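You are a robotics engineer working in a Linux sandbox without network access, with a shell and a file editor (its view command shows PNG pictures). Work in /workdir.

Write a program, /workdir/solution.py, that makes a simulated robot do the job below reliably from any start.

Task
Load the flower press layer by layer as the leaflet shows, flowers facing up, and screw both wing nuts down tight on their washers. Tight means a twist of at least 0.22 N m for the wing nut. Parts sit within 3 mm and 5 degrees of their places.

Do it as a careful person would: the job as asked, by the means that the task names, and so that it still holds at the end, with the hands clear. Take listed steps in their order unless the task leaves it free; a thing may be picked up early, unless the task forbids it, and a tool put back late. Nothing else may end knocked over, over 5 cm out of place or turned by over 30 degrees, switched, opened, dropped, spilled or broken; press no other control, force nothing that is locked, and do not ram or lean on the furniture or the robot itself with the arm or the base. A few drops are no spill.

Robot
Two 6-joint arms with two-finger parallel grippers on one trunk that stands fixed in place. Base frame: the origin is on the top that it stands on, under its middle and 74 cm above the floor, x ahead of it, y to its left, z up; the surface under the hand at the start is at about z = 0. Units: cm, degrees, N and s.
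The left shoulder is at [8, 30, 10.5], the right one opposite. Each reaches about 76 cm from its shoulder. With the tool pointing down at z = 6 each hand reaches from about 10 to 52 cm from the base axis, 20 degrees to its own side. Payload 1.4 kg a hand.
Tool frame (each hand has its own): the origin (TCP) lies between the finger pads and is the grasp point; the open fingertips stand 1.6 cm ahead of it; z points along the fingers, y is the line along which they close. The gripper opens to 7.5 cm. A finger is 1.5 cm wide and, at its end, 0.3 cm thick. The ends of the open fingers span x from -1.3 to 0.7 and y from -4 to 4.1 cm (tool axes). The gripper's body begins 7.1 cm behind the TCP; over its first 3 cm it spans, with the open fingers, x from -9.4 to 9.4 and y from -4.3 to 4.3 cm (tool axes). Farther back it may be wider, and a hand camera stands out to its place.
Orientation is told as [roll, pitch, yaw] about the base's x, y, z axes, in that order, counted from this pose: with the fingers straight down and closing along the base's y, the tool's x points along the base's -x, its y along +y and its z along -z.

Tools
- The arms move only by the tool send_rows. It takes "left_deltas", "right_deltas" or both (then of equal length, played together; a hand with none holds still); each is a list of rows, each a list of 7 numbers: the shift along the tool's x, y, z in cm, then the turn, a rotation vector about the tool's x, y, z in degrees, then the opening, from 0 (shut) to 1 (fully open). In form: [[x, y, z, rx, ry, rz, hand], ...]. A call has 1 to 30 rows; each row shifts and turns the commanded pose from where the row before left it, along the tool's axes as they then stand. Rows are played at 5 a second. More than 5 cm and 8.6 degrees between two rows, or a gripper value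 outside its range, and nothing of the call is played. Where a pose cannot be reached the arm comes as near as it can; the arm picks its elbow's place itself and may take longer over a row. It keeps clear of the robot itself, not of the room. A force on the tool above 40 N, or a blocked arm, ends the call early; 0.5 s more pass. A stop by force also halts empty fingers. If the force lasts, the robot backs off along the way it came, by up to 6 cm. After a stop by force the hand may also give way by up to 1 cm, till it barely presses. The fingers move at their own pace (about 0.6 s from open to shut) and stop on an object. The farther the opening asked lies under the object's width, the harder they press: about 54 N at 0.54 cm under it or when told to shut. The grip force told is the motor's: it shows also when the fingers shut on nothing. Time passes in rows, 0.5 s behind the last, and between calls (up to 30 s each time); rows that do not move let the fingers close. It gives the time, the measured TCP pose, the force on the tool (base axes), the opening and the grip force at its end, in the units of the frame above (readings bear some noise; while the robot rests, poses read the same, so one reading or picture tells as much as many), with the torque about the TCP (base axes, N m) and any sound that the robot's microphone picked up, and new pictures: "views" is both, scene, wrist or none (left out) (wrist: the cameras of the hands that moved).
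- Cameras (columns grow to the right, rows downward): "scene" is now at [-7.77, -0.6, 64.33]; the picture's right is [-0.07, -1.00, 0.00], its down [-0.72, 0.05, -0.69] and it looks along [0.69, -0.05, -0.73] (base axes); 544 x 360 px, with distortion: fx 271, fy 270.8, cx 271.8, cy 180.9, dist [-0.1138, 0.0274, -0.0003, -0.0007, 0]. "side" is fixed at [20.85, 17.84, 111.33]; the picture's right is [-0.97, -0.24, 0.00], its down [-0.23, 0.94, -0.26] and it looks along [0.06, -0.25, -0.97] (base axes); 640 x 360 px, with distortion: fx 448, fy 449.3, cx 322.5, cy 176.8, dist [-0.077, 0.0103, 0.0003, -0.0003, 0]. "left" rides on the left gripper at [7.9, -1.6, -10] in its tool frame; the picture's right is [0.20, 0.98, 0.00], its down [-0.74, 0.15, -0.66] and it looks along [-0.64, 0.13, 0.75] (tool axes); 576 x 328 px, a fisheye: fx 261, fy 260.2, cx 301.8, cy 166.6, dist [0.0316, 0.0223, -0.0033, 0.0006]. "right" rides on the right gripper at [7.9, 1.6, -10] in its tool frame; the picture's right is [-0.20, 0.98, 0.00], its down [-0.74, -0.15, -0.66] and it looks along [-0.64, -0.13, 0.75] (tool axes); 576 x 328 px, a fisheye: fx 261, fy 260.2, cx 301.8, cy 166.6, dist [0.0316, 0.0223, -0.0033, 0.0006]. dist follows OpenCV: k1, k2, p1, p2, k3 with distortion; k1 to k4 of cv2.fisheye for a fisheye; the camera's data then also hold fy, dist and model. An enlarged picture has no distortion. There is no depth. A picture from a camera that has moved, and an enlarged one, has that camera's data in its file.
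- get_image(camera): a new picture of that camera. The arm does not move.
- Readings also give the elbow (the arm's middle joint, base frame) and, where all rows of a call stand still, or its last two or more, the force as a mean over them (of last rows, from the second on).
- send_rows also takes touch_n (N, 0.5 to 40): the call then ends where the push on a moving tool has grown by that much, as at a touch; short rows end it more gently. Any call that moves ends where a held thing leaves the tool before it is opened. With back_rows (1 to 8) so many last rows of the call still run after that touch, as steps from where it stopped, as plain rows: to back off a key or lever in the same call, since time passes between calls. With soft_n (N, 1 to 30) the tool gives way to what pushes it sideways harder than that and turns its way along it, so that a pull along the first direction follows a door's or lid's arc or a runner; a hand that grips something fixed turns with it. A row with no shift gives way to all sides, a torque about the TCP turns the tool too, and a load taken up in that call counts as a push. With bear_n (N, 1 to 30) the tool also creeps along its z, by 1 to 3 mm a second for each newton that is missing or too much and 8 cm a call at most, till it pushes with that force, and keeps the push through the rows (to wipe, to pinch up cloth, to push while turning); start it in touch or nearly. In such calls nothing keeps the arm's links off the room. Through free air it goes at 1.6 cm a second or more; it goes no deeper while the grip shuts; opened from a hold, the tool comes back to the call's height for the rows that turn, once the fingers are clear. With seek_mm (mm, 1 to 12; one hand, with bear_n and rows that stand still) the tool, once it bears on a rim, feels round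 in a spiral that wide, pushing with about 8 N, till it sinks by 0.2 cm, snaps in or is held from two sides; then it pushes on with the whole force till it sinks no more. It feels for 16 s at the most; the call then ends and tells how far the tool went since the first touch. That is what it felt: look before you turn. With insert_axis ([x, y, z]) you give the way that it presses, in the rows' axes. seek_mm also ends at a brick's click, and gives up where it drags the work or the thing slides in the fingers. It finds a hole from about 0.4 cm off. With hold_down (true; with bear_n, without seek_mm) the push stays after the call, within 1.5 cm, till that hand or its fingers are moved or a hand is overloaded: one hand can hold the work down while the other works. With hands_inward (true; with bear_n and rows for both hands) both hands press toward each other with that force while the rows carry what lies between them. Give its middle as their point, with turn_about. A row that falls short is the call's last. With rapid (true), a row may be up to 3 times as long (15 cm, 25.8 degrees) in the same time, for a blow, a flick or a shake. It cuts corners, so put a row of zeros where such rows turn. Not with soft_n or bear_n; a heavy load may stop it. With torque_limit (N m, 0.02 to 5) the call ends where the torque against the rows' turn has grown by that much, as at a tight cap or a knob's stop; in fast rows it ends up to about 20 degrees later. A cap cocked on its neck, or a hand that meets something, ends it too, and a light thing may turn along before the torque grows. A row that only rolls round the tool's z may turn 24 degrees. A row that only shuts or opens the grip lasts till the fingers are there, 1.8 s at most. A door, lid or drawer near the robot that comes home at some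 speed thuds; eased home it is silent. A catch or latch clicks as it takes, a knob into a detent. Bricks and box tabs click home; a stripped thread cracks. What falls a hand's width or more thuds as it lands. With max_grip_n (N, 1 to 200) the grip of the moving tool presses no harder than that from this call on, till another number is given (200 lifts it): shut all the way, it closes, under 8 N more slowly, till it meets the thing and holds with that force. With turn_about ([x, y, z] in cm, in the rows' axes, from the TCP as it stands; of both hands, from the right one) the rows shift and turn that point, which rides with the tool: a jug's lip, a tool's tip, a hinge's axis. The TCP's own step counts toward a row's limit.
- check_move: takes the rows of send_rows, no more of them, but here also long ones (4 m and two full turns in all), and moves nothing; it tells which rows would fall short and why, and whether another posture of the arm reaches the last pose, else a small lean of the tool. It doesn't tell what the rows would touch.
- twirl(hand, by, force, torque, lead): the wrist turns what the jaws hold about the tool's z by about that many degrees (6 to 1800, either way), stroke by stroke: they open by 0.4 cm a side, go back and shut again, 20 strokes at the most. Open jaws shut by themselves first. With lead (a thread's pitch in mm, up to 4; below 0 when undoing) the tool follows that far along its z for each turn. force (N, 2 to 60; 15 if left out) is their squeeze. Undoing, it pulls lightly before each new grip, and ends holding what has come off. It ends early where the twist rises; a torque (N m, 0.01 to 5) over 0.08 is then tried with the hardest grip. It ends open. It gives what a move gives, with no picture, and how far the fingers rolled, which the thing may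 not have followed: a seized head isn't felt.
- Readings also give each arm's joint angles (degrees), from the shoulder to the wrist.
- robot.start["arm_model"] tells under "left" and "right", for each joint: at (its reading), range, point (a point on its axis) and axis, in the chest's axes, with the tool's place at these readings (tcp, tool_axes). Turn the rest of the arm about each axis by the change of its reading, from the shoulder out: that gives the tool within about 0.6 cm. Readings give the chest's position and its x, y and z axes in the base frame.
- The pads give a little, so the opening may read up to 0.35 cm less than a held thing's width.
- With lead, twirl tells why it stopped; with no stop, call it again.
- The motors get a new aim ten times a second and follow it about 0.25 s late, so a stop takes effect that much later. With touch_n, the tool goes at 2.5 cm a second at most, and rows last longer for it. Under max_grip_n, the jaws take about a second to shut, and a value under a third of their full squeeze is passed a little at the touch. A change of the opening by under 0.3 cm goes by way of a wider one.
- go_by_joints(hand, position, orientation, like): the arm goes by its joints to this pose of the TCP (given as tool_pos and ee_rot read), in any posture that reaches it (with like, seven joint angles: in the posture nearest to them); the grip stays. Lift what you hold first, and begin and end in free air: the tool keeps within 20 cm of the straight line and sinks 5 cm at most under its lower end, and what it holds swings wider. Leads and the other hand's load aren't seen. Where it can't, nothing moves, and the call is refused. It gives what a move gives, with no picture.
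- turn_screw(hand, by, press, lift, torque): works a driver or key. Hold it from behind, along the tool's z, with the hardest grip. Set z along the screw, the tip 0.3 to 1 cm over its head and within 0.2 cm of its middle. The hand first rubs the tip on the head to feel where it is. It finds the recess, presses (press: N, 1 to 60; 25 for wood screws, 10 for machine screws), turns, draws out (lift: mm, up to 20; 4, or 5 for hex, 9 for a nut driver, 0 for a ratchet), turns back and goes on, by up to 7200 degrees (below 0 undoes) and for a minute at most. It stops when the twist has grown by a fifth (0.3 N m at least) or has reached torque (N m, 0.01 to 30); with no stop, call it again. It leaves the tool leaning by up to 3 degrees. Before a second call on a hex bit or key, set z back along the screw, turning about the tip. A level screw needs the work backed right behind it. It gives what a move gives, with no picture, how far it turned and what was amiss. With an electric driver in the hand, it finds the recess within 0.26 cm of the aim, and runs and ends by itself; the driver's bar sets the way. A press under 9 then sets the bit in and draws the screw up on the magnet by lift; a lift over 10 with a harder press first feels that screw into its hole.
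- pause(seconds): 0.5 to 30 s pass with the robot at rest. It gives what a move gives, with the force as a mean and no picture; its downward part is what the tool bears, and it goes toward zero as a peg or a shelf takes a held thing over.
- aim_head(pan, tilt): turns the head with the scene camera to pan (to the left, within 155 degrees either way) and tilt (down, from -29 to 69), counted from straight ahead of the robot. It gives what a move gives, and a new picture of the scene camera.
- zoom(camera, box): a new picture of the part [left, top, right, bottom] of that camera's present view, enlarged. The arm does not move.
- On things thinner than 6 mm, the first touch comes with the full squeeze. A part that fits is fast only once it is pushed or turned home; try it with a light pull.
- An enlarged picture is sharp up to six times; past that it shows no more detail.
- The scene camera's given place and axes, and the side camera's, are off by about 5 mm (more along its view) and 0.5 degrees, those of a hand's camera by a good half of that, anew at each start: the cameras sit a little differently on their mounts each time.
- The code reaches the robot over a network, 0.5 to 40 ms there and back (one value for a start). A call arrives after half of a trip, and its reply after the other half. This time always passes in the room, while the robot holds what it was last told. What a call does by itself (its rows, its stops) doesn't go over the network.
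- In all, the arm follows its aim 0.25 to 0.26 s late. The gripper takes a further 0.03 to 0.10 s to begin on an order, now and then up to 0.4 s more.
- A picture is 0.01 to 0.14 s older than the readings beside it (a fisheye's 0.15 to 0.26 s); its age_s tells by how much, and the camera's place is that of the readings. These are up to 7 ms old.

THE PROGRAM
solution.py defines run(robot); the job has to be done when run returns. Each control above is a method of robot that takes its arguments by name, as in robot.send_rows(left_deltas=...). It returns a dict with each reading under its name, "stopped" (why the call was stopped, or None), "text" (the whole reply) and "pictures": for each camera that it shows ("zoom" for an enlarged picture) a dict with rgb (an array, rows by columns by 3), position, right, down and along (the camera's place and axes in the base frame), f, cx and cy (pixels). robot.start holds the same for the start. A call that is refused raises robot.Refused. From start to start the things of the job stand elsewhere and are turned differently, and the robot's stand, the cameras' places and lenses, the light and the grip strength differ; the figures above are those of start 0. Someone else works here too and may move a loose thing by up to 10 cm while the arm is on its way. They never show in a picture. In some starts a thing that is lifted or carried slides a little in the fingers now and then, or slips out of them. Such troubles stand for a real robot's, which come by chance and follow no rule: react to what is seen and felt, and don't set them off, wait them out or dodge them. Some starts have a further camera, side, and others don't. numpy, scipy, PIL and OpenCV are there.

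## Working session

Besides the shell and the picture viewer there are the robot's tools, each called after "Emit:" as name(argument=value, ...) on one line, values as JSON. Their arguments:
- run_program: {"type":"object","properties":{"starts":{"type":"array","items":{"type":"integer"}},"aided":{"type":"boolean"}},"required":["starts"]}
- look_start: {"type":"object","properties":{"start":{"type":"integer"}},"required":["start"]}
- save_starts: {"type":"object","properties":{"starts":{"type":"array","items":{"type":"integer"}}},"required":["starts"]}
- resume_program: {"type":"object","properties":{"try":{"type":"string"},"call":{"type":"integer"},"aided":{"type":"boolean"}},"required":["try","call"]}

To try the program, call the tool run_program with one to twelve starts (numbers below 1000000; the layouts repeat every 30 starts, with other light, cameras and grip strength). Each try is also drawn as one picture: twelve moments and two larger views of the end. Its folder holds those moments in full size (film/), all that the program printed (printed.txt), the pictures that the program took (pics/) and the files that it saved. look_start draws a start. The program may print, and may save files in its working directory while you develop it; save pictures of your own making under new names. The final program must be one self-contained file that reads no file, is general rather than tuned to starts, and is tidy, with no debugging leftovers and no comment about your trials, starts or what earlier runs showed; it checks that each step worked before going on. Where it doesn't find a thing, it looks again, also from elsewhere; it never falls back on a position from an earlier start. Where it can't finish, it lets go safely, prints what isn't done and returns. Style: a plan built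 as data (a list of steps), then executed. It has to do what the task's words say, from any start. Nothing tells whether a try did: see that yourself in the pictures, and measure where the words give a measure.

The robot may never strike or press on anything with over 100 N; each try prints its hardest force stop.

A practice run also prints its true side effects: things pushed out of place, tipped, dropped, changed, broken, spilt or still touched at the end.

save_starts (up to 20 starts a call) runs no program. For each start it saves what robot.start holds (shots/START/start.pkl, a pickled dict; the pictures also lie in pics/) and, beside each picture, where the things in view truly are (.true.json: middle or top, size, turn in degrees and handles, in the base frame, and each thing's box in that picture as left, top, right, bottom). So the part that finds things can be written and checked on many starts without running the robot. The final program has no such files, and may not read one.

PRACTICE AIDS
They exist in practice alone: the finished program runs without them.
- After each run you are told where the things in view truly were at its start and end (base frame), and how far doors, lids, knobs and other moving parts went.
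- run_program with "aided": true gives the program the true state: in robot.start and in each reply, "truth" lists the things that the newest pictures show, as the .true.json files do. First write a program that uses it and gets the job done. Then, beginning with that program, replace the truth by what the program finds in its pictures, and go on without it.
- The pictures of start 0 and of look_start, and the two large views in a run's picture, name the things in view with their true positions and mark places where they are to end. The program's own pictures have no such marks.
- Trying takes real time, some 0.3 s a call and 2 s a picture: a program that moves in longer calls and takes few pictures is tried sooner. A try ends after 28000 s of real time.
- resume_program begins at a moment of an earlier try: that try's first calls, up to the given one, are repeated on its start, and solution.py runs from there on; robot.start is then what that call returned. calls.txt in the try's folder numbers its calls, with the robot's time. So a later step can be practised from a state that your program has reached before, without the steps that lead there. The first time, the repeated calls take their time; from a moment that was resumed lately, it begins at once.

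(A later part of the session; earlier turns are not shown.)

```bash
cd /workdir; ls; wc -l src/*.py; cmp solution.py tmp/final_v2.py && echo same; cat build.sh; cat tmp/hp.py
```

```text
build.sh
dev
pics
runs
sh2.sh
shots
show.sh
solution.py
src
src_bak1
src_bak2
src_bak3
src_bak4
src_bak5
src_bak6
src_bak7
start0
tmp
   119 src/a_base.py
   204 src/b_shapes.py
   217 src/c_vision.py
   317 src/d_kin.py
   244 src/e_find.py
   290 src/f_place.py
   288 src/g_job.py
   370 src/h_job.py
  2049 total
same
#!/bin/bash
# build.sh full [run call]
cd /workdir && cat src/*.py dev/hooks.py dev/$1.py > solution.py
if [ -n "$2" ]; then echo "RESUME=('$2',$3)" >> solution.py; else echo "RESUME=None" >> solution.py; fi
python3 -c "import ast;ast.parse(open('solution.py').read())"
import sys,glob,json,cv2,numpy as np
sys.path.insert(0,'/workdir/tmp'); import final_v2 as S
def poses(run,side,a,b):
    for f in sorted(glob.glob(f'/workdir/runs/{run}/pics/*_{side}.json'),key=lambda f:int(f.split('/')[-1].split('_')[0])):
        n=int(f.split('/')[-1].split('_')[0])
        if a<=n<=b:
            j=json.load(open(f)); s=1 if side=='right' else -1
            mount=S.pose([7.9,1.6*s,-10],S.squared(np.array([[-.2*s,.98,0],[-.74,-.15*s,-.66],[-.64,-.13*s,.75]]).T))
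            t=S.camera_pose(j)@S.inverse(mount); print(n,t[:3,3].round(1),'z',t[:2,2].round(2),'lean',round(180-S.slope(t)),'yaw',round(S.wrapped(S.heading(t[:3,1])-90)),end=' | ')
    print()
def sheet(run,ns,w=375,cols=4):
    ims=[]
    for n in ns:
        f=glob.glob(f'/workdir/runs/{run}/pics/{n:03d}_*.png')
        if f: i=cv2.resize(cv2.imread(f[0]),(w,w*2//3),interpolation=cv2.INTER_AREA); cv2.putText(i,str(n),(4,18),0,.6,(0,0,255),2); ims.append(i)
    while len(ims)%cols: ims.append(ims[0]*0)
    cv2.imwrite('/workdir/tmp/s.png',np.vstack([np.hstack(ims[i:i+cols]) for i in range(0,len(ims),cols)]))
def names(run,a,b): return ' '.join(f.split('/')[-1][:-4].replace('_zoom','z').replace('_right','R').replace('_left','L') for f in sorted(glob.glob(f'/workdir/runs/{run}/pics/*.png'),key=lambda f:int(f.split('/')[-1].split('_')[0])) if a<=int(f.split('/')[-1].split('_')[0])<=b)
```

```bash
cd /workdir; cat src/a_base.py src/d_kin.py
```

```text
"""Loads the flower press as its leaflet shows and screws both wing nuts tight.

Lengths are in cm and angles in degrees. The working frame is the drawing board's: its origin is
on the table under the press, its y axis runs along the press. Poses are 4 x 4 matrices.
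"""
import collections
import contextlib
import functools
import heapq
import itertools

import cv2
import numpy as np
from scipy import ndimage, optimize, spatial

X, Y, Z = np.eye(3)
DOWN = np.diag([-1.0, 1.0, -1.0])


class Trouble(Exception):
    """A step did not work out."""


class Cramped(Trouble):
    """There is no way to take a part where it lies."""


# ---------------------------------------------------------------- poses

def turn(vector):
    return cv2.Rodrigues(np.radians(np.asarray(vector, float)))[0]


def turn_of(matrix):
    sine = (matrix - matrix.T)[[2, 0, 1], [1, 2, 0]] / 2
    cosine = (np.trace(matrix) - 1) / 2
    if cosine < -0.9:
        return np.degrees(cv2.Rodrigues(np.ascontiguousarray(matrix))[0].ravel())
    size = np.linalg.norm(sine) + 1e-15
    return np.degrees(sine / size * np.arctan2(size, cosine))


def squared(matrix):
    u, _, v = np.linalg.svd(np.asarray(matrix, float))
    return u @ v


def pose(place=(0, 0, 0), axes=np.eye(3)):
    result = np.eye(4)
    result[:3, :3], result[:3, 3] = axes, place
    return result


def inverse(p):
    return pose(-p[:3, :3].T @ p[:3, 3], p[:3, :3].T)


def carry(p, points):
    return np.asarray(points, float) @ p[:3, :3].T + p[:3, 3]


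def nudged(p, step):
    """The pose shifted by step[:3] and turned about its own origin by step[3:]."""
    return pose(p[:3, 3] + step[:3], turn(step[3:6]) @ p[:3, :3])


def shifted(p, shift):
    return pose(p[:3, 3] + shift, p[:3, :3])


def step_to(target, start):
    return np.r_[target[:3, 3] - start[:3, 3], turn_of(target[:3, :3] @ start[:3, :3].T)]


def heading(vector):
    return np.degrees(np.arctan2(vector[1], vector[0]))


def slope(p):
    """The angle between the pose's z axis and the vertical."""
    return np.degrees(np.arccos(np.clip(p[2, 2], -1, 1)))


def wrapped(angle, period=360):
    return (angle + period / 2) % period - period / 2


def length(vector):
    return np.linalg.norm(vector, axis=-1)


def unit(vector):
    return vector / (length(vector)[..., None] + 1e-12)


def grid(*spans):
    """All combinations of values, each span given as (reach, step) or as 0."""
    values = [np.arange(-round(s[0] / s[1]), round(s[0] / s[1]) + 1) * s[1] if s else [0.0] for s in spans]
    return np.array(list(itertools.product(*values)))


class Frame:
    """A pose relative to a parent frame, or to the board."""

    def __init__(self, local, parent=None):
        self.local, self.parent = local, parent

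    @property
    def world(self):
        return self.local if self.parent is None else self.parent.world @ self.local

    @property
    def place(self):
        return self.world[:3, 3]

    def attach(self, parent):
        self.local = self.world if parent is None else inverse(parent.world) @ self.world
        self.parent = parent


# ---------------------------------------------------------------- arms

JOINTS = [0, 1, 3, 4, 5, 6]


def read_pose(reply, side):
    roll, pitch, yaw = reply[side + "_ee_rot"]
    return pose(reply[side + "_tool_pos"], turn(Z * yaw) @ turn(Y * pitch) @ turn(X * roll) @ DOWN)


class Chain:
    """The arm's kinematics in the robot's base frame."""

    def __init__(self, model, chest):
        self.home, self.limits = np.array(model["at"])[JOINTS], np.array(model["range"])[JOINTS]
        self.points, self.axes = np.array(model["point"])[JOINTS] + chest, unit(np.array(model["axis"])[JOINTS])
        self.tool = pose(np.array(model["tcp"]) + chest, squared(np.array(model["tool_axes"]).T))

    def links(self, angles):
        """The tool's pose, and a point on each joint's axis with that axis."""
        rotation, shift, points, axes = np.eye(3), np.zeros(3), [], []
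        for axis, point, angle in zip(self.axes, self.points, angles - self.home):
            points.append(rotation @ point + shift)
            axes.append(rotation @ axis)
            rotation = rotation @ turn(axis * angle)
            shift = points[-1] - rotation @ point
        return pose(shift, rotation) @ self.tool, np.array(points), np.array(axes)

    def forward(self, angles):
        return self.links(angles)[0]

    def jacobian(self, angles):
        tool, points, axes = self.links(angles)
        return tool, np.vstack([np.radians(np.cross(axes, tool[:3, 3] - points)).T, axes.T])

    def solve(self, target, angles):
        """Joint angles near the given ones that reach the pose, limits aside; None if there are none."""
        for _ in range(30):
            tool, jacobian = self.jacobian(angles)
            miss = step_to(target, tool)
            if np.abs(miss).max() < 1e-3:
                return angles
            step = np.linalg.solve(jacobian.T @ jacobian + 1e-4 * np.eye(6), jacobian.T @ miss)
            angles = angles + step * min(1, 25 / np.abs(step).max())
        return None

    def guess(self, target):
        """A posture with the elbow up that faces the pose and is rolled like it."""
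        wrist = carry(target, [-4.5, 0, -16]) - self.points[0]
        angles = np.array([heading(wrist) * np.sign(self.axes[0, 2]), 25, 85, 65, 90, 0])
        tool, _, axes = self.links(angles)
        angles[5] = wrapped(heading(target[:3, 1]) - heading(tool[:3, 1])) * np.sign(axes[5, 2])
        return angles


class Calibration:
    """Learns from the hand camera's fixes how far the true joint angles lie from those read."""
    PLAY = np.array([0.25, 0.03, 0.03, 0.06, 0.12, 0.1])

    def __init__(self):
        self.angles, self.ways, self.errors, self.gains = (np.zeros((0, 6)) for _ in range(4))

    def likeness(self, angles, way):
        apart = ((angles - self.angles) * [1, 1, 1, 1, 1, 0.4]) ** 2
        smooth = 9 + 0.5 * np.exp(-apart.sum(1) / 5000) + 0.03 * np.exp(-apart.sum(1) / 300)
        return smooth[:, None] + (0.5 * self.PLAY) ** 2 * way * self.ways

    def add(self, angles, way, true_angles):
        self.angles, self.ways = np.vstack([self.angles, angles]), np.vstack([self.ways, way])
        self.errors = np.vstack([self.errors, true_angles - angles + self.PLAY * way])
        likeness = np.array([self.likeness(a, w) for a, w in zip(self.angles, self.ways)])
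        noise = 0.01 * np.eye(len(self.angles))
        self.gains = np.array([np.linalg.solve(likeness[..., j] + noise, self.errors[:, j]) for j in range(6)]).T

    def offset(self, angles, way):
        return (self.likeness(angles, way) * self.gains).sum(0) - self.PLAY * way


class Arm:
    """Moves one hand through poses on the board, making up for its joints' friction and play."""
    LAG = np.array([[-0.5, -1.6, -0.7, -1.0, -0.75, -0.65], [0.45, 1.05, 0.55, 0.7, 0.6, 0.6]])
    RUN_UP = np.array([0.8, 0.7, 0.7, 0.7, 1.2, 1.2])
    MARGIN, STRAIGHTEST = 2.5, 27

    def __init__(self, robot, side, base):
        self.robot, self.side, self.base = robot, side, base
        self.sign = 1 if side == "left" else -1
        self.chain = Chain(robot.start["arm_model"][side], np.array(robot.start["chest position"]))
        self.calibration = Calibration()
        self.lag, self.way, self.slip = self.LAG.copy(), np.zeros(6), np.zeros(6)
        self.tool = Frame(pose())
        mount = inverse(read_pose(robot.start, side)) @ camera_pose(robot.start["pictures"][side])
        self.camera = Frame(mount, self.tool)
        self.first_view = View(robot.start["pictures"][side], self.camera)
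        self.opening, self.in_step, self.lost_hold = 1.0, False, False
        self.take(robot.start)
        self.aim, self.commanded = self.angles, read_pose(robot.start, side)

    def take(self, reply):
        self.reply, self.gap = reply, reply[self.side + "_finger_gap"]
        rounded = np.array(reply[self.side + "_joint angles"])[JOINTS]
        angles = self.chain.solve(read_pose(reply, self.side), rounded)
        self.angles = rounded if angles is None else angles
        self.tool.local = self.base.world @ self.chain.forward(self.true_angles())

    @property
    def shoulder(self):
        return carry(self.base.world, self.chain.points[0])

    def bearing(self, point):
        return heading(point - self.shoulder)

    def true_angles(self):
        return self.angles + self.calibration.offset(self.angles, self.way) + self.slip

    def fix(self, seen, learn):
        """Takes the tool's pose as the camera has measured it."""
        angles = self.chain.solve(inverse(self.base.world) @ seen, self.true_angles())
        if angles is not None:
            if learn:
                self.calibration.add(self.angles, self.way, angles)
            self.slip = angles - self.angles - self.calibration.offset(self.angles, self.way)
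        self.tool.local = seen

    def angles_for(self, target):
        """True joint angles for a pose of the tool with the elbow up, limits aside; None if there are none."""
        target = inverse(self.base.world) @ target
        angles = self.chain.solve(target, self.chain.guess(target))
        return None if angles is None else np.r_[angles[:5], wrapped(angles[5])]

    def limits_near(self, angles):
        """The least and greatest true angles to ask for: both they and their readings must stay in range."""
        (low, high), offset = self.chain.limits.T, self.calibration.offset(angles, 0)
        limits = np.array([low + np.maximum(offset, -1), high + np.minimum(offset, 1)]) + [[self.MARGIN], [-self.MARGIN]]
        limits[0, 2] = self.STRAIGHTEST
        return limits

    def room_at(self, target):
        """How many degrees the joints have to spare at this pose; negative if it is out of reach."""
        angles = self.angles_for(target)
        return -99.0 if angles is None else ((self.limits_near(angles) - angles) * [[-1], [1]]).min()

    def nearest_angles(self, target, near=None):
        """Angles that bring the tool to the pose's place, leaning it where a joint is at its limit."""
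        if near is None and (near := self.angles_for(target)) is None:
            near = self.true_angles()
        target = inverse(self.base.world) @ target
        limits = self.limits_near(near)
        angles = np.clip(near, *limits)
        weight = np.diag([1, 1, 1, 0.02, 0.02, 0.004]) @ np.kron(np.eye(2), target[:3, :3].T)
        for _ in range(15):
            tool, jacobian = self.chain.jacobian(angles)
            step = optimize.lsq_linear(weight @ jacobian, weight @ step_to(target, tool),
                                       np.clip(limits - angles, -10, 10), method="bvls").x
            angles = angles + step
            if np.abs(step).max() < 1e-3:
                break
        if length(self.chain.forward(angles)[:3, 3] - target[:3, 3]) > 1:
            raise Trouble(f"the {self.side} arm cannot reach far enough")
        return angles

    def path(self, targets, pace):
        """True joint angles along straight lines through the poses, about `pace` cm apart."""
        path, start, angles = [], self.tool.local, self.true_angles()
        for target in targets:
            first, last = angles, self.nearest_angles(target)
            shift = target[:3, 3] - start[:3, 3]
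            swing = max(np.abs(last - first)[[0, 5]].max(), length(step_to(target, start)[3:]))
            count = int(np.ceil(max(length(shift) / pace, swing / min(7, 5 * pace), 1e-6)))
            shares = np.arange(1, count + 1) / count
            if count > 2:
                shares = np.r_[0.4 / count, shares[:-1], 1 - 0.3 / count, 1]
            for share in shares:
                axes = (self.base.world @ self.chain.forward(first + (last - first) * share))[:3, :3]
                angles = self.nearest_angles(pose(start[:3, 3] + shift * share, axes), angles)
                path.append(angles)
            start = target
        return path

    def move(self, *targets, pace=2.0):
        return self.follow(self.path(targets, pace))

    def touch(self, *targets, pace=2.0, **options):
        """A move that may meet something. It may roll the hand, but not swing it."""
        for start, end in zip((self.tool.local, *targets), targets):
            if slope(inverse(end) @ start) > 15 or length(step_to(end, start)[:2]) > 5:
                raise Trouble(f"the {self.side} hand is not lined up")
        return self.follow(self.path(targets, pace), False, **options)

    def follow(self, path, free=True, wait=4, **options):
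        """Plays true joint angles. In free air, the friction that shows at the end is remembered."""
        far, aims = self.true_angles(), []
        way, start_way = self.way.copy(), self.way.copy()
        moved = np.zeros(6, bool)
        self.slip = self.slip * np.exp(-length(path[-1] - far) ** 2 / 600)
        for angles in path:
            back = ((angles - far) * way <= 0) & (np.abs(angles - far) > 0.08)
            way = np.where(back, np.sign(angles - far), way)
            ahead = (angles - far) * way > 0
            far, moved = np.where(ahead, angles, far), moved | ahead
            wanted = far - self.slip - self.calibration.offset(far - self.calibration.offset(far, way), way)
            lag = np.where(way > 0, self.lag[1], np.where(way < 0, self.lag[0], 0))
            aim = wanted + lag * np.where(way == start_way, 1, 0.9)
            aims.append(np.clip(aim, *(self.chain.limits.T + [[0.3], [-0.3]])))
        self.way = way
        reply = self.send(aims + aims[-1:] * wait, **options)
        if free and np.abs(self.aim - self.angles).max() > 3.5:
            self.lose_step()
        elif free and not reply["stopped"]:
            for j in np.nonzero(moved)[0]:
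                row = int(way[j] > 0)
                mean = (self.lag[row, j] + self.aim[j] - self.angles[j]) / 2
                self.lag[row, j] = np.clip(mean, self.LAG[row, j] - 0.8, self.LAG[row, j] + 0.8)
        return reply

    def send(self, aims, **options):
        rows = []
        for aim in aims:
            whole = inverse(self.commanded) @ self.chain.forward(aim)
            count = int(np.ceil(max(length(whole[:3, 3]) / 4.5, length(turn_of(whole[:3, :3])) / 8.2, 1e-6)))
            for i in range(1, count + 1):
                reached = self.chain.forward(self.aim + (aim - self.aim) * i / count)
                row = inverse(self.commanded) @ reached
                rows.append([*map(float, row[:3, 3]), *map(float, turn_of(row[:3, :3])), self.opening])
                self.commanded = reached
            self.aim = aim
        for first in range(0, len(rows), 30):
            self.take(self.robot.send_rows(**{self.side + "_deltas": rows[first:first + 30]}, **options))
            self.lost_hold |= "left the tool" in (self.reply["stopped"] or "")
            if self.reply["stopped"] or "would meet" in self.reply["text"]:
                self.lose_step()
                break
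        return self.reply

    def lose_step(self):
        """After a stop the command is only known to lie near the reading."""
        self.aim, self.commanded, self.in_step = self.angles, self.chain.forward(self.angles), False

    def regain_step(self):
        """Makes the commanded pose known again. To be called in free air."""
        if self.in_step:
            return
        aim = np.clip(self.angles, *(self.chain.limits.T + [[0.5], [-0.5]]))
        target = self.chain.forward(aim)
        axes = target[:3, :3] @ DOWN
        angles = np.degrees([np.arctan2(axes[2, 1], axes[2, 2]), -np.arcsin(axes[2, 0]),
                             np.arctan2(axes[1, 0], axes[0, 0])])
        try:
            self.take(self.robot.go_by_joints(hand=self.side, position=target[:3, 3].tolist(), orientation=angles.tolist(),
                                              like=np.insert(aim, 2, 0).tolist()))
        except self.robot.Refused:
            return
        self.aim, self.commanded, self.in_step = aim, target, True

    def may_go(self, targets, margin):
        """Asks the robot whether its own body is in the way through the poses, or within some degrees of the last."""
        try:
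            path = self.path(targets, 6)
        except Trouble:
            return False
        path = [path[round(i)] for i in np.linspace(0, len(path) - 1, min(len(path), 18))]
        path += list(path[-1] + margin * np.vstack([np.eye(6), -np.eye(6)]))
        poses = [self.commanded] + [self.chain.forward(a - self.calibration.offset(a, 0)) for a in path]
        rows = [[*map(float, step[:3, 3]), *map(float, turn_of(step[:3, :3])), self.opening]
                for step in (inverse(a) @ b for a, b in zip(poses, poses[1:]))]
        return "would meet" not in self.robot.check_move(**{self.side + "_deltas": rows})["text"]

    def approach(self, target, within):
        """Comes down on a pose until the readings put the tool there, with a run-up as joints stick in short moves."""
        for _ in range(5):
            goal = self.nearest_angles(target)
            rise = self.nearest_angles(shifted(target, Z), goal) - goal
            back = 1.5 * rise + np.where(rise < -0.05, -1, 1) * self.RUN_UP
            self.follow([goal + back * share for share in (1, 1, 1, 0.5, 0)])
            miss = step_to(self.base.world @ self.chain.forward(goal), self.tool.local)
            if length(miss * [1, 1, 0.3, 0.05, 0.05, 0.1]) < within or not self.in_step:
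                return
        if length(miss[:2]) > 0.35:
            self.lose_step()

    def ease(self):
        """Takes the twist off the last joint."""
        self.send([np.r_[self.aim[:5], self.angles[5]]] * 3)

    def grip(self, gap, force=None):
        """Opens or shuts the fingers to a gap in cm."""
        self.opening, self.lost_hold = float(np.clip(gap / 7.5, 0, 1)), False
        self.send([self.aim] * 3, **({} if force is None else {"max_grip_n": force}))

    def view(self, picture=None):
        """A new picture of the hand's camera, with the hand itself masked."""
        view = View(picture or self.robot.get_image(camera=self.side)["pictures"][self.side], self.camera)
        for hull in Fingers(self.gap).hulls() + HAND_BODY:
            view.hide(hull, self.tool, max(2, int(view.focal[0] / 130)))
        return view

    def close_view(self, point, half):
        """An enlarged picture of the hand's camera around a point."""
        edges = np.clip(self.first_view.pixels(point), half, self.first_view.size - half) + [[-half], [half]]
        return self.view(self.robot.zoom(camera=self.side, box=edges.ravel().astype(int).tolist())["pictures"]["zoom"])

    def hulls(self):
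        """Convex lumps, as points on the board, that together enclose the arm."""
        _, joints, _ = self.chain.links(self.true_angles())
        joints = [*carry(self.base.world, joints[:4]), *carry(self.tool.local, [[-4.5, 0, -18], [-4.5, 0, -11]])]
        ball = 4.6 * unit(grid((1, 1), (1, 1), (1, 1)))
        lumps = [np.vstack([a + ball, b + ball]) for a, b in zip(joints, joints[1:])]
        return lumps + [carry(self.tool.local, hull) for hull in hand_shape(round(self.gap, 1)).solids]

    def find_mount(self):
        """Measures where the camera sits on the hand from how it sees the open fingers."""
        view, fingers = self.first_view, Thing("fingers", Fingers(self.gap), pose(), self.tool)
        expected = {self.camera: self.camera.local}
        search([view], [fingers], self.camera, grid((0.9, 0.1), (0.7, 0.1), 0, 0, 0, 0))
        fit([view], [fingers], {self.camera: [0.3] * 3 + [0.2] * 3}, reaches=(6, 5, 4, 3, 2, 2), expected=expected)
```

```bash
cd /workdir; cat src/e_find.py src/f_place.py
```

```text
# ---------------------------------------------------------------- finding things by their colour

TONES = {"board": (0, 0, 0), "table": (-0.08, -0.09, 0.17), "press": (-0.01, 0.12, -0.16), "card": (-0.34, 0.17, -0.24),
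         "yellow sheet": (0.26, -0.1, -0.16), "blue sheet": (0.08, -0.25, 0.31), "blotter": (0.25, -0.1, 0.17),
         "plate": (-0.61, 0.21, -0.06)}
GREY = (-0.075, 0.15)


class TopView:
    """The views' tones as seen from straight above, if everything lay at the height of `middle`."""

    def __init__(self, views, middle, half, scale):
        xs, ys = (np.arange(-h, h, 1 / scale) for h in half)
        self.points, self.scale = middle + np.stack(np.meshgrid(xs, ys, 0, indexing="ij"), -1)[:, :, 0], scale
        self.tones, self.seen_by = np.zeros(self.points.shape), np.full(self.points.shape[:2], -1)
        for index, view in enumerate(views):
            at = view.pixels(self.points)
            new = view.shows(at) & (self.seen_by < 0)
            self.tones[new], self.seen_by[new] = view.tones(view.sample(at))[new], index

    def likeness(self, kind):
        """How much each spot looks like a kind of part. Steel is grey at any brightness, and unlike what is around it."""
        if kind == "washer":
            n = self.scale
            around = ndimage.median_filter(self.tones[::n, ::n], (5, 5, 1)).repeat(n, 0).repeat(n, 1)
            share = np.clip(length((self.tones - around) / [0.12, 0.06, 0.07]) - 0.4, 0, 1)
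            share *= np.exp(-0.5 * length((self.tones[..., 1:] - GREY) / [0.07, 0.09]) ** 2)
        else:
            odds = {name: np.exp(-0.5 * length((self.tones - tone) / [0.15, 0.06, 0.07]) ** 2)
                    for name, tone in TONES.items()}
            share = odds[kind] / (sum(odds.values()) + 0.002)
        return np.where(self.seen_by < 0, 0.25, share)

    def match(self, likeness, outside, reach, yaws):
        """The score and pose at which a figure best covers the likeness, with a rim that does not.

        outside(x, y) tells how far outside the figure a point lies.
        """
        steps = np.arange(-int(reach * self.scale), int(reach * self.scale) + 1) / self.scale
        x, y = np.meshgrid(steps, steps, indexing="ij")
        best = (-1, None)
        for yaw in yaws:
            c, s = np.cos(np.radians(yaw)), np.sin(np.radians(yaw))
            distance = outside(c * x + s * y, c * y - s * x)
            inside, rim = distance < 0, (distance > 0) & (distance < 0.5 + 0.07 * reach)
            scores = cv2.filter2D(likeness.astype(np.float32), -1, inside / inside.sum() - 0.7 * rim / rim.sum(),
                                  borderType=cv2.BORDER_CONSTANT)
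            at = np.unravel_index(scores.argmax(), scores.shape)
            if scores[at] > best[0]:
                best = (scores[at], pose(self.points[at], turn(Z * yaw)))
        return best

    def covered(self, where, outside):
        local = carry(inverse(where), self.points)
        return outside(local[..., 0], local[..., 1]) < 0.5


def outside_strip(x, y):
    return np.maximum(np.abs(x) - HALF_WIDTH, np.abs(y) - HALF_LENGTH)


def outside_washer(x, y):
    return np.hypot(x, y) - WASHER_RADIUS


def outside_board(x, y):
    low, high = BOARD_BOX
    return np.maximum.reduce([low[0] - x, x - high[0], low[1] - y, y - high[1]])


def underside(part):
    """Points of a part that may bear on what it lies on."""
    if part.kind == "nut":
        return part.shape.points[::3]
    spots = grid((HALF_WIDTH, 0.25), (HALF_LENGTH, 0.25), 0)
    return spots[(outside_washer if part.kind == "washer" else outside_strip)(spots[:, 0], spots[:, 1]) < 0]


def afloat(part, shift, supports):
    """How high a part, if shifted, is above what is under it; a bolt through a hole does not count."""
    points = carry(part.world, underside(part)) + shift
    return np.sort(points[:, 2] - heights(points, supports))[0 if part.kind == "nut" else 10]


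def come_to_rest(part, eye, supports):
    """Slides a part along the line of sight until it lies on something."""
    ray = (part.middle - eye) / (part.middle - eye)[2]
    for z in np.arange(min(9.0, eye[2] - 4), -1.5, -0.3):
        rise = z - part.place[2]
        if (gap := afloat(part, ray * rise, supports)) < 0.15:
            part.local = shifted(part.local, ray * (rise - gap))
            return


def pin_down(views, part, others, spreads, enough=0.72):
    """Fits a part to the views, searching around its pose if need be. Returns the share of its outline on edges."""
    start, fine = part.local, (5, 4, 3, 2, 2)
    quality = fit(views, [part], {part: spreads}, others, fine)[part][0]
    if quality < enough:
        first, part.local = part.local, start
        blur = max(view.focal[0] / length(view.frame.place - part.place) for view in views) * 0.05 + 1
        strip = part.shape.radius > 5
        shifts = grid((0.6, 0.15), (1.8, 0.15), (0.9, 0.15), 0, 0, 0) if strip else grid(*[(0.8, 0.1)] * 3, 0, 0, 0)
        turns = grid(0, 0, 0, (14, 1), (8, 2), (4, 1)) if strip else grid(0, 0, 0, (24, 4), (24, 4), 0)
        for size in (1, 0.5):
            for steps in (shifts, turns):
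                search(views, [part], part, size * steps @ np.kron(np.eye(2), part.local[:3, :3].T), others, blur)
        second = fit(views, [part], {part: [0.4] * 3 + [5] * 3}, others, (8, 6) + fine)[part][0]
        if second > quality + 0.08:
            return second
        part.local = first
    return quality


def find_flat_parts(views, kind, count, supports, area):
    """Up to so many strips or washers."""
    washer = kind == "washer"
    top = TopView(views, *area, 7 if washer else 3)
    likeness = top.likeness(kind)
    outside, reach, yaws = (outside_washer, 2, [0]) if washer else (outside_strip, 10.5, np.arange(-90, 90, 5))
    found = []
    for _ in range(count + 3 + 5 * washer):
        score, where = top.match(likeness, outside, reach, yaws)
        if score < 0.2 or len(found) == count:
            break
        covered = top.covered(where, outside)
        likeness[covered] = 0
        part = Thing(kind, part_shape(kind), where)
        eye = views[top.seen_by[covered].max()].frame.place
        part.local = shifted(where, -Z * THICKNESS[kind])
        come_to_rest(part, eye, supports)
        search(views, [part], part, grid((0.5, 0.1), (0.5, 0.1), 0, 0, 0, 0 if washer else (3, 1)), supports + [part], 1)
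        if pin_down(views, part, supports + [part], [0.3, 0.3, 0, 0, 0, 2]) > (1.35 - score if washer else 0.5):
            come_to_rest(part, eye, supports)
            found += [part] if abs(part.place[0] - area[0][0]) < area[1][0] - 2 else []
    return found


def is_brass(tones):
    green, red, blue = np.moveaxis(tones, -1, 0)
    return (blue < np.minimum(-0.45, -2.2 * red)) & (red > -0.15) & (green > -2)


def find_nuts(views, count, supports, area):
    """Rough places of up to so many nuts."""
    top = TopView(views, *area, 6)
    patches = is_brass(top.tones)
    labels, number = ndimage.label(ndimage.binary_dilation(patches, iterations=3))
    sizes = ndimage.sum(patches, labels, np.arange(1, number + 1)) / top.scale ** 2
    found = []
    for index in [i for i in np.argsort(-sizes) if 0.2 < sizes[i] < 16][:count]:
        patch = patches & (labels == index + 1)
        nut = Thing("nut", part_shape("nut"), pose(top.points[patch].mean(0) - Z))
        come_to_rest(nut, views[top.seen_by[patch].max()].frame.place, supports)
        found.append(nut)
    return found


class Silhouette:
    """The brass in a view around a point, to compare poses of a nut with. Glare beside it may be metal too."""
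    SIZE = 96

    def __init__(self, view, point):
        self.view, self.into = view, inverse(view.frame.world)
        self.scale = self.SIZE / 8 * length(point - view.frame.place) / view.focal[0]
        self.corner = view.pixels(point) - self.SIZE / 2 / self.scale
        at = self.corner + np.stack(np.meshgrid(*[np.arange(self.SIZE)] * 2), -1) / self.scale
        self.shown = view.shows(at)
        colours = view.sample(at, cv2.GaussianBlur(view.image, (0, 0), 0.8))
        brass = is_brass(view.tones(colours)) & self.shown
        self.metal, beside = brass.copy(), ndimage.binary_dilation(brass, iterations=2)
        for channel in (0, 1):
            blobs, _ = ndimage.label(colours[..., channel] > 243)
            small = np.bincount(blobs.ravel()) < 3.5 * (self.SIZE / 8) ** 2
            self.metal |= small[blobs] & np.isin(blobs, blobs[beside]) & self.shown
        labels, _ = ndimage.label(ndimage.binary_dilation(self.metal, iterations=4))
        self.metal &= labels == np.bincount(labels[brass], minlength=1).argmax()
        self.brass = brass & self.metal

    def drawn(self, where):
        image = np.zeros((self.SIZE, self.SIZE), np.uint8)
        for solid in part_shape("nut").solids:
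            at = (self.view.project(carry(self.into @ where, solid)) - self.corner) * self.scale
            cv2.fillConvexPoly(image, cv2.convexHull((at * 8).astype(np.int32)), 1, shift=3)
        return (image > 0) & self.shown

    def centred(self, where):
        """The pose, shifted so that its picture is centred on the brass and, if seen from close by, about as large."""
        drawn = self.drawn(where)
        if not drawn.any() or not self.brass.any():
            return where
        down, right = (np.argwhere(self.metal).mean(0) - np.argwhere(drawn).mean(0)) * 8 / self.SIZE
        where = shifted(where, self.into[:3, :3].T @ [right, down, 0])
        ray = carry(where, part_shape("nut").middle) - self.view.frame.place
        model, seen = (cv2.contourArea(cv2.convexHull(np.argwhere(mask).astype(np.int32))) + 1
                       for mask in (drawn, self.metal))
        farther = np.clip(length(ray) * (np.sqrt(0.92 * model / seen) - 1), -2.5, 2.5)
        return shifted(where, unit(ray) * farther * (length(ray) < 30))


def unrest(where):
    """By how many degrees a nut's pose is off those that it can have on level ground."""
    return max(abs(np.degrees(np.arcsin(where[2, 1]))), np.abs(slope(where) - RESTING_TILTS).min())


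def match_nut(views, nut, others, any_way):
    """Finds a nut's pose from its silhouettes and then its edges. Returns how well both agree, from 0 to 1."""
    shapes = [Silhouette(view, nut.middle) for view in views]

    def overlap(where):
        pairs = [(shape.drawn(where), shape) for shape in shapes]
        return sum((a & b.metal).sum() for a, b in pairs) / (sum((a | b.brass).sum() for a, b in pairs) + 1)

    def about_middle(axes):
        return pose(nut.middle - axes @ nut.shape.middle, axes)

    def climbed(where):
        score, tilt = overlap(where), 7 * (slope(where) > 0.01)
        for size in (1, 1, 1, 0.5, 0.5, 0.25):
            for step in np.vstack([np.eye(6), -np.eye(6)]) * [0.2, 0.2, 0.2, tilt, tilt, 7] * size:
                moved = nudged(where @ pose(nut.shape.middle), step) @ pose(-nut.shape.middle)
                if (better := overlap(moved)) > score:
                    score, where = better, moved
        return where

    def likeliest(count, tilts, spins):
        turns = [turn(Z * yaw) @ turn(Y * tilt) @ turn(Z * spin) for tilt in tilts for spin in spins
                 for yaw in range(0, 360 if tilt else 180, 20 if len(tilts) > 1 else 10)]
        return sorted((shapes[0].centred(about_middle(axes)) for axes in turns), key=overlap)[-count:]

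    results, parent = [], nut.parent
    guesses = [nut.world] + ([] if parent else [shapes[0].centred(nut.world)])
    if any_way:
        guesses += [guess for tilt in RESTING_TILTS for guess in likeliest(2, [tilt], [0])]
        guesses += likeliest(4, (35, 65, 90, LYING, 150, 180), (0, -35, 35, 90))
    reaches = (10, 8, 6, 4, 3, 2) if length(views[0].frame.place - nut.middle) < 30 else (6, 4, 3, 2, 2)
    for where in guesses:
        nut.local, nut.parent = climbed(where), None
        quality = fit(views, [nut], {nut: [0.3] * 3 + [6] * 3}, others, reaches)[nut][0]
        results.append((overlap(nut.local), quality, nut.local))
    shared, quality, nut.local = max(results, key=lambda r: r[0] + r[1] + 0.1 * (parent is None and unrest(r[2]) < 8))
    nut.attach(parent)
    return min((shared + quality) / 2, 3.5 * shared)

# ---------------------------------------------------------------- the workplace as it is seen

TRAVEL_Z = 13.0
PRESS_PLAY = np.array([0.13, 0.13, 0, 0, 0, 0.5])
SEARCH_AREA = (np.array([-10, 0, 3.0]), (26, 48))


def hand_pose(place, yaw, lean=0.0):
    """Fingers down; a lean above zero tips the hand toward its camera's side."""
    return pose(place, turn(Z * yaw) @ turn(Y * -lean) @ DOWN)


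def at_height(p, z):
    return shifted(p, Z * (z - p[2, 3]))


def overall(agreements):
    shares, amounts = np.array(list(agreements.values())).T
    return shares @ amounts / (amounts.sum() + 1e-9), amounts.sum()


class Workplace:
    """Keeps track of the board, the press, the parts and the hands."""

    def __init__(self, robot):
        self.robot = robot
        self.base = Frame(pose([-35, 0, 0]))
        self.head = Frame(pose(), self.base)
        self.board, self.press = Thing("board", board_shape(), pose()), Thing("press", press_shape(), pose())
        self.bolts = Thing("bolts", bolts_shape(), pose())
        self.fixtures = [self.board, self.press, self.bolts]
        self.backdrop = Thing("backdrop", backdrop_shape(), pose())
        self.mast = Thing("mast", mast_shape(), pose(), self.base)
        self.arms = [Arm(robot, side, self.base) for side in ("left", "right")]
        self.loose, self.fitted, self.board_colours = [], [], {}
        self.take_head_picture(robot.start["pictures"]["scene"])

    @property
    def things(self):
        return self.fixtures + self.loose + self.fitted

    @property
    def stack(self):
        return [part for part in self.fitted if part.shape.radius > 5]

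    def things_but(self, part):
        return [thing for thing in self.things if thing is not part]

    def held_by(self, arm):
        return next((part for part in self.loose if part.parent is arm.tool), None)

    def clearance(self, thing, ignored=()):
        """How far a thing keeps from the table and from all other things."""
        gaps = [gap_between(thing, other) for other in self.things + [self.backdrop, self.mast] if other not in ignored]
        return min(gaps + [carry(thing.world, thing.shape.corners)[:, 2].min()])

    def hand_clearance(self, tool, gap, part=None):
        return self.clearance(Thing("hand", hand_shape(round(gap, 1)), tool), [part])

    def body_clearance(self, tool):
        return self.clearance(Thing("hand", hand_shape(), tool), self.loose)

    def press_clearance(self, tool, gap):
        """How far the hand keeps from the press, also if the fingers should shut."""
        hands = [Thing("hand", hand_shape(round(width, 1)), tool) for width in (gap, gap / 2, 0)]
        return min(gap_between(hand, thing) for hand in hands for thing in [self.press, self.bolts] + self.fitted)

    # ---- pictures

    def balanced(self, view):
        """Gives the view the colour that the bare board has in its camera."""
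        points = grid((16, 1), (37, 1), 0) + [-3, 0, BOARD_TOP + 0.05]
        points = points[view.shows(view.pixels(points))]
        for thing in self.things:
            into = inverse(thing.world)
            points = points[~thing.shape.hides(carry(into, points), carry(into, view.frame.place))]
        if len(points) > 100:
            self.board_colours[view.frame] = np.median(view.sample(view.pixels(points)), 0)
        view.board_colour = self.board_colours.get(view.frame, view.board_colour)
        return view

    def take_head_picture(self, picture):
        self.head.local = camera_pose(picture)
        self.head_whole = self.masked(picture)

    def masked(self, picture):
        view = View(picture, self.head)
        for arm in self.arms:
            for hull in arm.hulls():
                view.hide(hull, margin=max(1, int(view.focal[0] / 400)))
        return view

    def head_view(self, points):
        """An enlarged picture of the head's camera that holds the points."""
        size, at = self.head_whole.size, self.head_whole.pixels(points)
        half = size / 2 * np.clip((np.ptp(at, axis=0) / size).max() * 1.08, 1 / 6, 1)
        edges = np.clip((at.min(0) + at.max(0)) / 2, half, size - half) + [-half, half]
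        picture = self.robot.zoom(camera="scene", box=edges.round().astype(int).ravel().tolist())["pictures"]["zoom"]
        return self.balanced(self.masked(picture))

    # ---- the board and the cameras

    def spot_board(self):
        """Finds the board in the head's whole picture. Returns how well it and the press show there."""
        view, board = self.head_whole, Frame(pose())
        view.frame = Frame(self.head.local)
        top = TopView([view], [35, 0, BOARD_TOP], (35, 70), 1.5)
        warmth = top.tones[..., 1] - top.tones[..., 2]
        wood = np.clip((warmth - np.percentile(warmth[top.seen_by == 0], 20)) / 0.1 - 1, -1, 1) * (top.seen_by == 0)
        board.local = at_height(top.match(wood, outside_board, 48, np.arange(-20, 21, 2))[1], 0)
        things = [Thing(t.kind, t.shape, pose(), board) for t in self.fixtures]
        search([view], things, board, grid((3, 0.5), (4, 1), 0, 0, 0, (3, 1)), things, 1.2)
        search([view], things[1:], board, grid((0.9, 0.3), (7, 0.3), 0, 0, 0, 0), things, 1.0)
        search([view], things, board, grid((0.9, 0.3), (0.6, 0.3), 0, 0, 0, (4, 0.5)), things, 1.0)
        quality = fit([view], things, {board: [2, 2, 0, 0, 0, 2]}, things, (3, 2, 2))[things[1]][0]
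        view.frame, self.base.local = self.head, inverse(board.local)
        for arm in self.arms:
            arm.take(arm.reply)
        return quality

    def aim_head(self, point):
        ray = carry(inverse(self.base.local), point) - self.head.local[:3, 3]
        tilt = np.degrees(np.arctan2(-ray[2], length(ray[:2])))
        self.take_head_picture(self.robot.aim_head(pan=float(heading(ray)), tilt=float(min(tilt, 68)))["pictures"]["scene"])

    def overview(self):
        """Two enlarged pictures of the board and the table in front of it."""
        return [self.head_view(box((-29, -3 * s, 0), (14, 43 * s, 3))) for s in (1, -1)]

    def locate_head(self, views):
        """Measures the head's place from the board. Returns how well the press shows."""
        things = self.fixtures
        search(views, things, self.head, grid((1, 0.25), (1, 0.25), (1.5, 0.5), 0, 0, 0), things, 2)
        return fit(views, things, {self.head: [1, 1, 1, 0.7, 0.7, 0.7]}, things, (5, 4, 3, 2, 2, 2))[self.press][0]

    def landmarks(self, arm):
        """The board, the press, the top of its stack, and the strips that lie about."""
        strips = [part for part in self.loose if part.shape.radius > 5 and part.parent is not arm.tool]
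        return self.fixtures + self.stack[-1:] + strips

    def locate_hand(self, arm):
        """Measures where the hand is from a picture of its camera, which it returns."""
        view, marks, others, expected = arm.view(), self.landmarks(arm), self.things, arm.tool.local
        practised = len(arm.calibration.angles) > 0
        quality, amount = 0, 0
        if practised:
            quality, amount = overall(fit([view], marks, {arm.tool: [0.4] * 3 + [1] * 3}, others, (10, 7, 5, 3, 2, 2)))
        if quality < 0.75:
            first, arm.tool.local = arm.tool.local, expected
            view.frame = Frame(arm.camera.world)
            for size in (0.5, 0.3) if practised else (1, 1, 0.5):
                search([view], marks, view.frame, size * grid(0, 0, 0, (7.2, 1.2), (7.2, 1.2), (8.4, 1.2)), others, 3)
                search([view], marks, view.frame, size * grid((2, 0.5), (2, 0.5), (1.5, 0.5), 0, 0, 0), others, 2.5)
            arm.tool.local, view.frame = view.frame.local @ inverse(arm.camera.local), arm.camera
            second = overall(fit([view], marks, {arm.tool: [1] * 3 + [2] * 3}, others, (12, 9, 7, 5, 3, 2, 2)))
            if second[0] > quality + 0.05:
                quality, amount = second
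            else:
                arm.tool.local = first
        if quality > (0.45 if practised else 0.55):
            arm.fix(arm.tool.local, amount > 300 and quality > 0.55)
        else:
            arm.tool.local = expected
        return self.balanced(view)

    # ---- the parts

    def screen(self, view, kind, sought=None):
        """Masks what might be taken for such a part: the known ones, the mast's foot for washers, yellow for nuts."""
        stack = self.stack
        if kind == "washer":
            view.hide(self.mast.shape.solids[0], self.mast)
        for thing in self.things:
            if thing.kind in (kind, "yellow sheet" if kind == "nut" else kind) and thing not in stack[:-1] + [sought]:
                view.hide(thing.shape.corners, thing)
        if kind == "nut" and stack:
            corners = box((-HALF_WIDTH, -HALF_LENGTH, BASE_TOP), carry(stack[-1].world, stack[-1].shape.corners).max(0))
            for axis in (0, 1):
                face = corners[corners[:, axis] * view.frame.place[axis] > 0]
                if abs(view.frame.place[axis]) > abs(face[0, axis]):
                    view.hide(face)

    def find_parts(self, views, wanted):
        """Adds the parts that the views show, until there are so many of each kind."""
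        for kind in sorted(set(wanted), key=lambda name: (name == "nut", name == "washer", name)):
            count = wanted.count(kind) - sum(part.kind == kind for part in self.loose)
            if count <= 0:
                continue
            masks = [view.mask.copy() for view in views]
            for view in views:
                self.screen(view, kind)
            if kind != "nut":
                self.loose += find_flat_parts(views, kind, count, self.things, SEARCH_AREA)
            for nut in find_nuts(views, count + 4, self.things, SEARCH_AREA) if kind == "nut" else []:
                if count > 0 and self.confirm_nut(nut, views[0].frame):
                    self.loose.append(nut)
                    count -= 1
            for view, mask in zip(views, masks):
                view.mask, view.maps = mask, {}

    def confirm_nut(self, nut, camera):
        """Measures a nut in an enlarged picture. Returns whether it is there."""
        arm = next((arm for arm in self.arms if arm.camera is camera), None)
        view = self.balanced(arm.close_view(nut.middle, 60)) if arm else self.head_view(nut.middle + box([-3] * 3, [3] * 3))
        self.screen(view, "nut", nut)
        score = match_nut([view], nut, list({*self.things, nut}), True)
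        others = self.things_but(nut)
        come_to_rest(nut, view.frame.place, [thing for thing in others if thing.kind != "nut"])
        return score > 0.5 and all(length(t.middle - nut.middle) > 1.5 for t in others if t.kind == "nut")

    def follow_part(self, views, part):
        """Fits a part near its known pose; a held nut stays between the pads. Returns whether it is there."""
        if part.kind == "nut":
            close = [view for view in views if view.model is None]
            start, pinched = part.local, carry(inverse(part.local), Z)
            for any_way, enough in ((False, 0.64), (True, 0.5)):
                part.local = start
                if match_nut(close, part, self.things, any_way) > enough:
                    if part.parent is None or length(carry(part.local, pinched) - Z) < 1:
                        return True
            return False
        spreads = [0.3, 0.3, 0.1, 0.5, 0.5, 2] if part.parent is None else [0.2] * 3 + [2] * 3
        return pin_down(views, part, self.things, spreads) > 0.45

    def anchor(self, arm, nut, views, earlier):
        """Where little of the board shows, corrects the hand's place by a lying nut that the head saw earlier."""
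        nut.attach(arm.tool)
        if earlier is not None:
            ray, miss = unit(earlier - self.head.place), earlier - nut.middle
            miss -= ray * (ray @ miss)
            if length(miss) < 2.5:
                arm.tool.local = shifted(arm.tool.local, miss)
                fit(views, self.landmarks(arm), {arm.tool: [0.1, 0.1, 0.4, 0.7, 0.7, 0.7]}, self.things, (9, 7, 5, 3, 2, 2))
        gap = afloat(nut, 0, self.things_but(nut))
        arm.fix(shifted(arm.tool.local, -Z * gap * (abs(gap) < 0.8)), False)
        nut.attach(None)

    def refine(self, arm, part, views):
        """Fits the hand and a part to all views at once. Returns a score for how well everything agrees."""
        marks = [mark for mark in self.landmarks(arm) if mark not in (part, self.bolts)]
        free = {arm.tool: [0.1] * 3 + [0.6] * 3, part: [0.2] * 3 + [2] * 3}
        agreements = fit(views, marks + [part], free, self.things, (5, 4, 3, 2, 2))
        return 2 * overall(agreements)[0] + agreements[part][0]

    def place_bolts(self, seen):
        """Takes the bolts' pose as seen, as far as the press's play in its guides allows."""
        self.bolts.local = nudged(pose(), np.clip(step_to(seen, pose()), -PRESS_PLAY, PRESS_PLAY))

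    def sight_bolt(self, arm, part, view):
        """Measures the bolt under a held washer or nut against the hand. Its stub shines brighter than all around it."""
        y = BOLT_Y * np.sign(part.place[1])
        stub = carry(self.bolts.world, post(0, y, 0.3, heights(np.array([[0.6, y, 0]]), self.fitted)[0], BOLT_TOP - 0.2))
        if length((part.place - stub.mean(0))[:2]) < 1 and part.place[2] > BOLT_TOP + 0.15:
            view.hide(part.shape.solids[0], part, 3)
            shift = match_gleam(view, stub, grid((0.4, 0.02), (0.4, 0.02), 0))
            seen = shifted(self.bolts.local, shift)
            self.place_bolts(seen)
            arm.fix(shifted(arm.tool.local, self.bolts.place - seen[:3, 3]), False)

    def look_at(self, arm, part, with_head=False, earlier=None):
        """Measures the hand and a part, and with the head also the bolts. Returns whether the part is where it was.

        A held strip screens the board from the hand's camera, so the hand is then also placed by the head's view.
        """
        views, small = [self.locate_hand(arm)], part.shape.radius < 5
        if small:
            views.append(self.balanced(arm.close_view(part.middle, 60)))
        if with_head:
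            views.append(self.head_view(part.middle + box(*np.outer([-1, 1], [3, 3, 3] if small else [4, 10, 3]))))
        screened = with_head and not small and part.parent is arm.tool
        start, outcomes = (arm.tool.local, part.local), []
        for by_head in (False, True) if screened else (False,):
            arm.tool.local, part.local = start
            if self.follow_part(views[:1] if by_head else views, part):
                if by_head:
                    search(views[1:], [part], arm.tool, grid((0.6, 0.05), (0.3, 0.1), 0, 0, 0, 0), self.things, 1)
                if part.kind == "nut" and not with_head:
                    self.anchor(arm, part, views, earlier)
                score = self.refine(arm, part, views) if with_head else 0
                outcomes.append((score, arm.tool.local, part.local))
        _, arm.tool.local, part.local = max(outcomes, key=lambda outcome: outcome[0], default=(0, *start))
        if outcomes and with_head:
            arm.fix(arm.tool.local, False)
            if part.parent is None:
                fit(views[-2:], [self.bolts], {self.bolts: [0.05, 0.05, 0, 0, 0, 0.25]}, self.things, (8, 6, 4, 3, 2))
                self.place_bolts(self.bolts.local)
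            elif small:
                self.sight_bolt(arm, part, views[1])
        return bool(outcomes)
```

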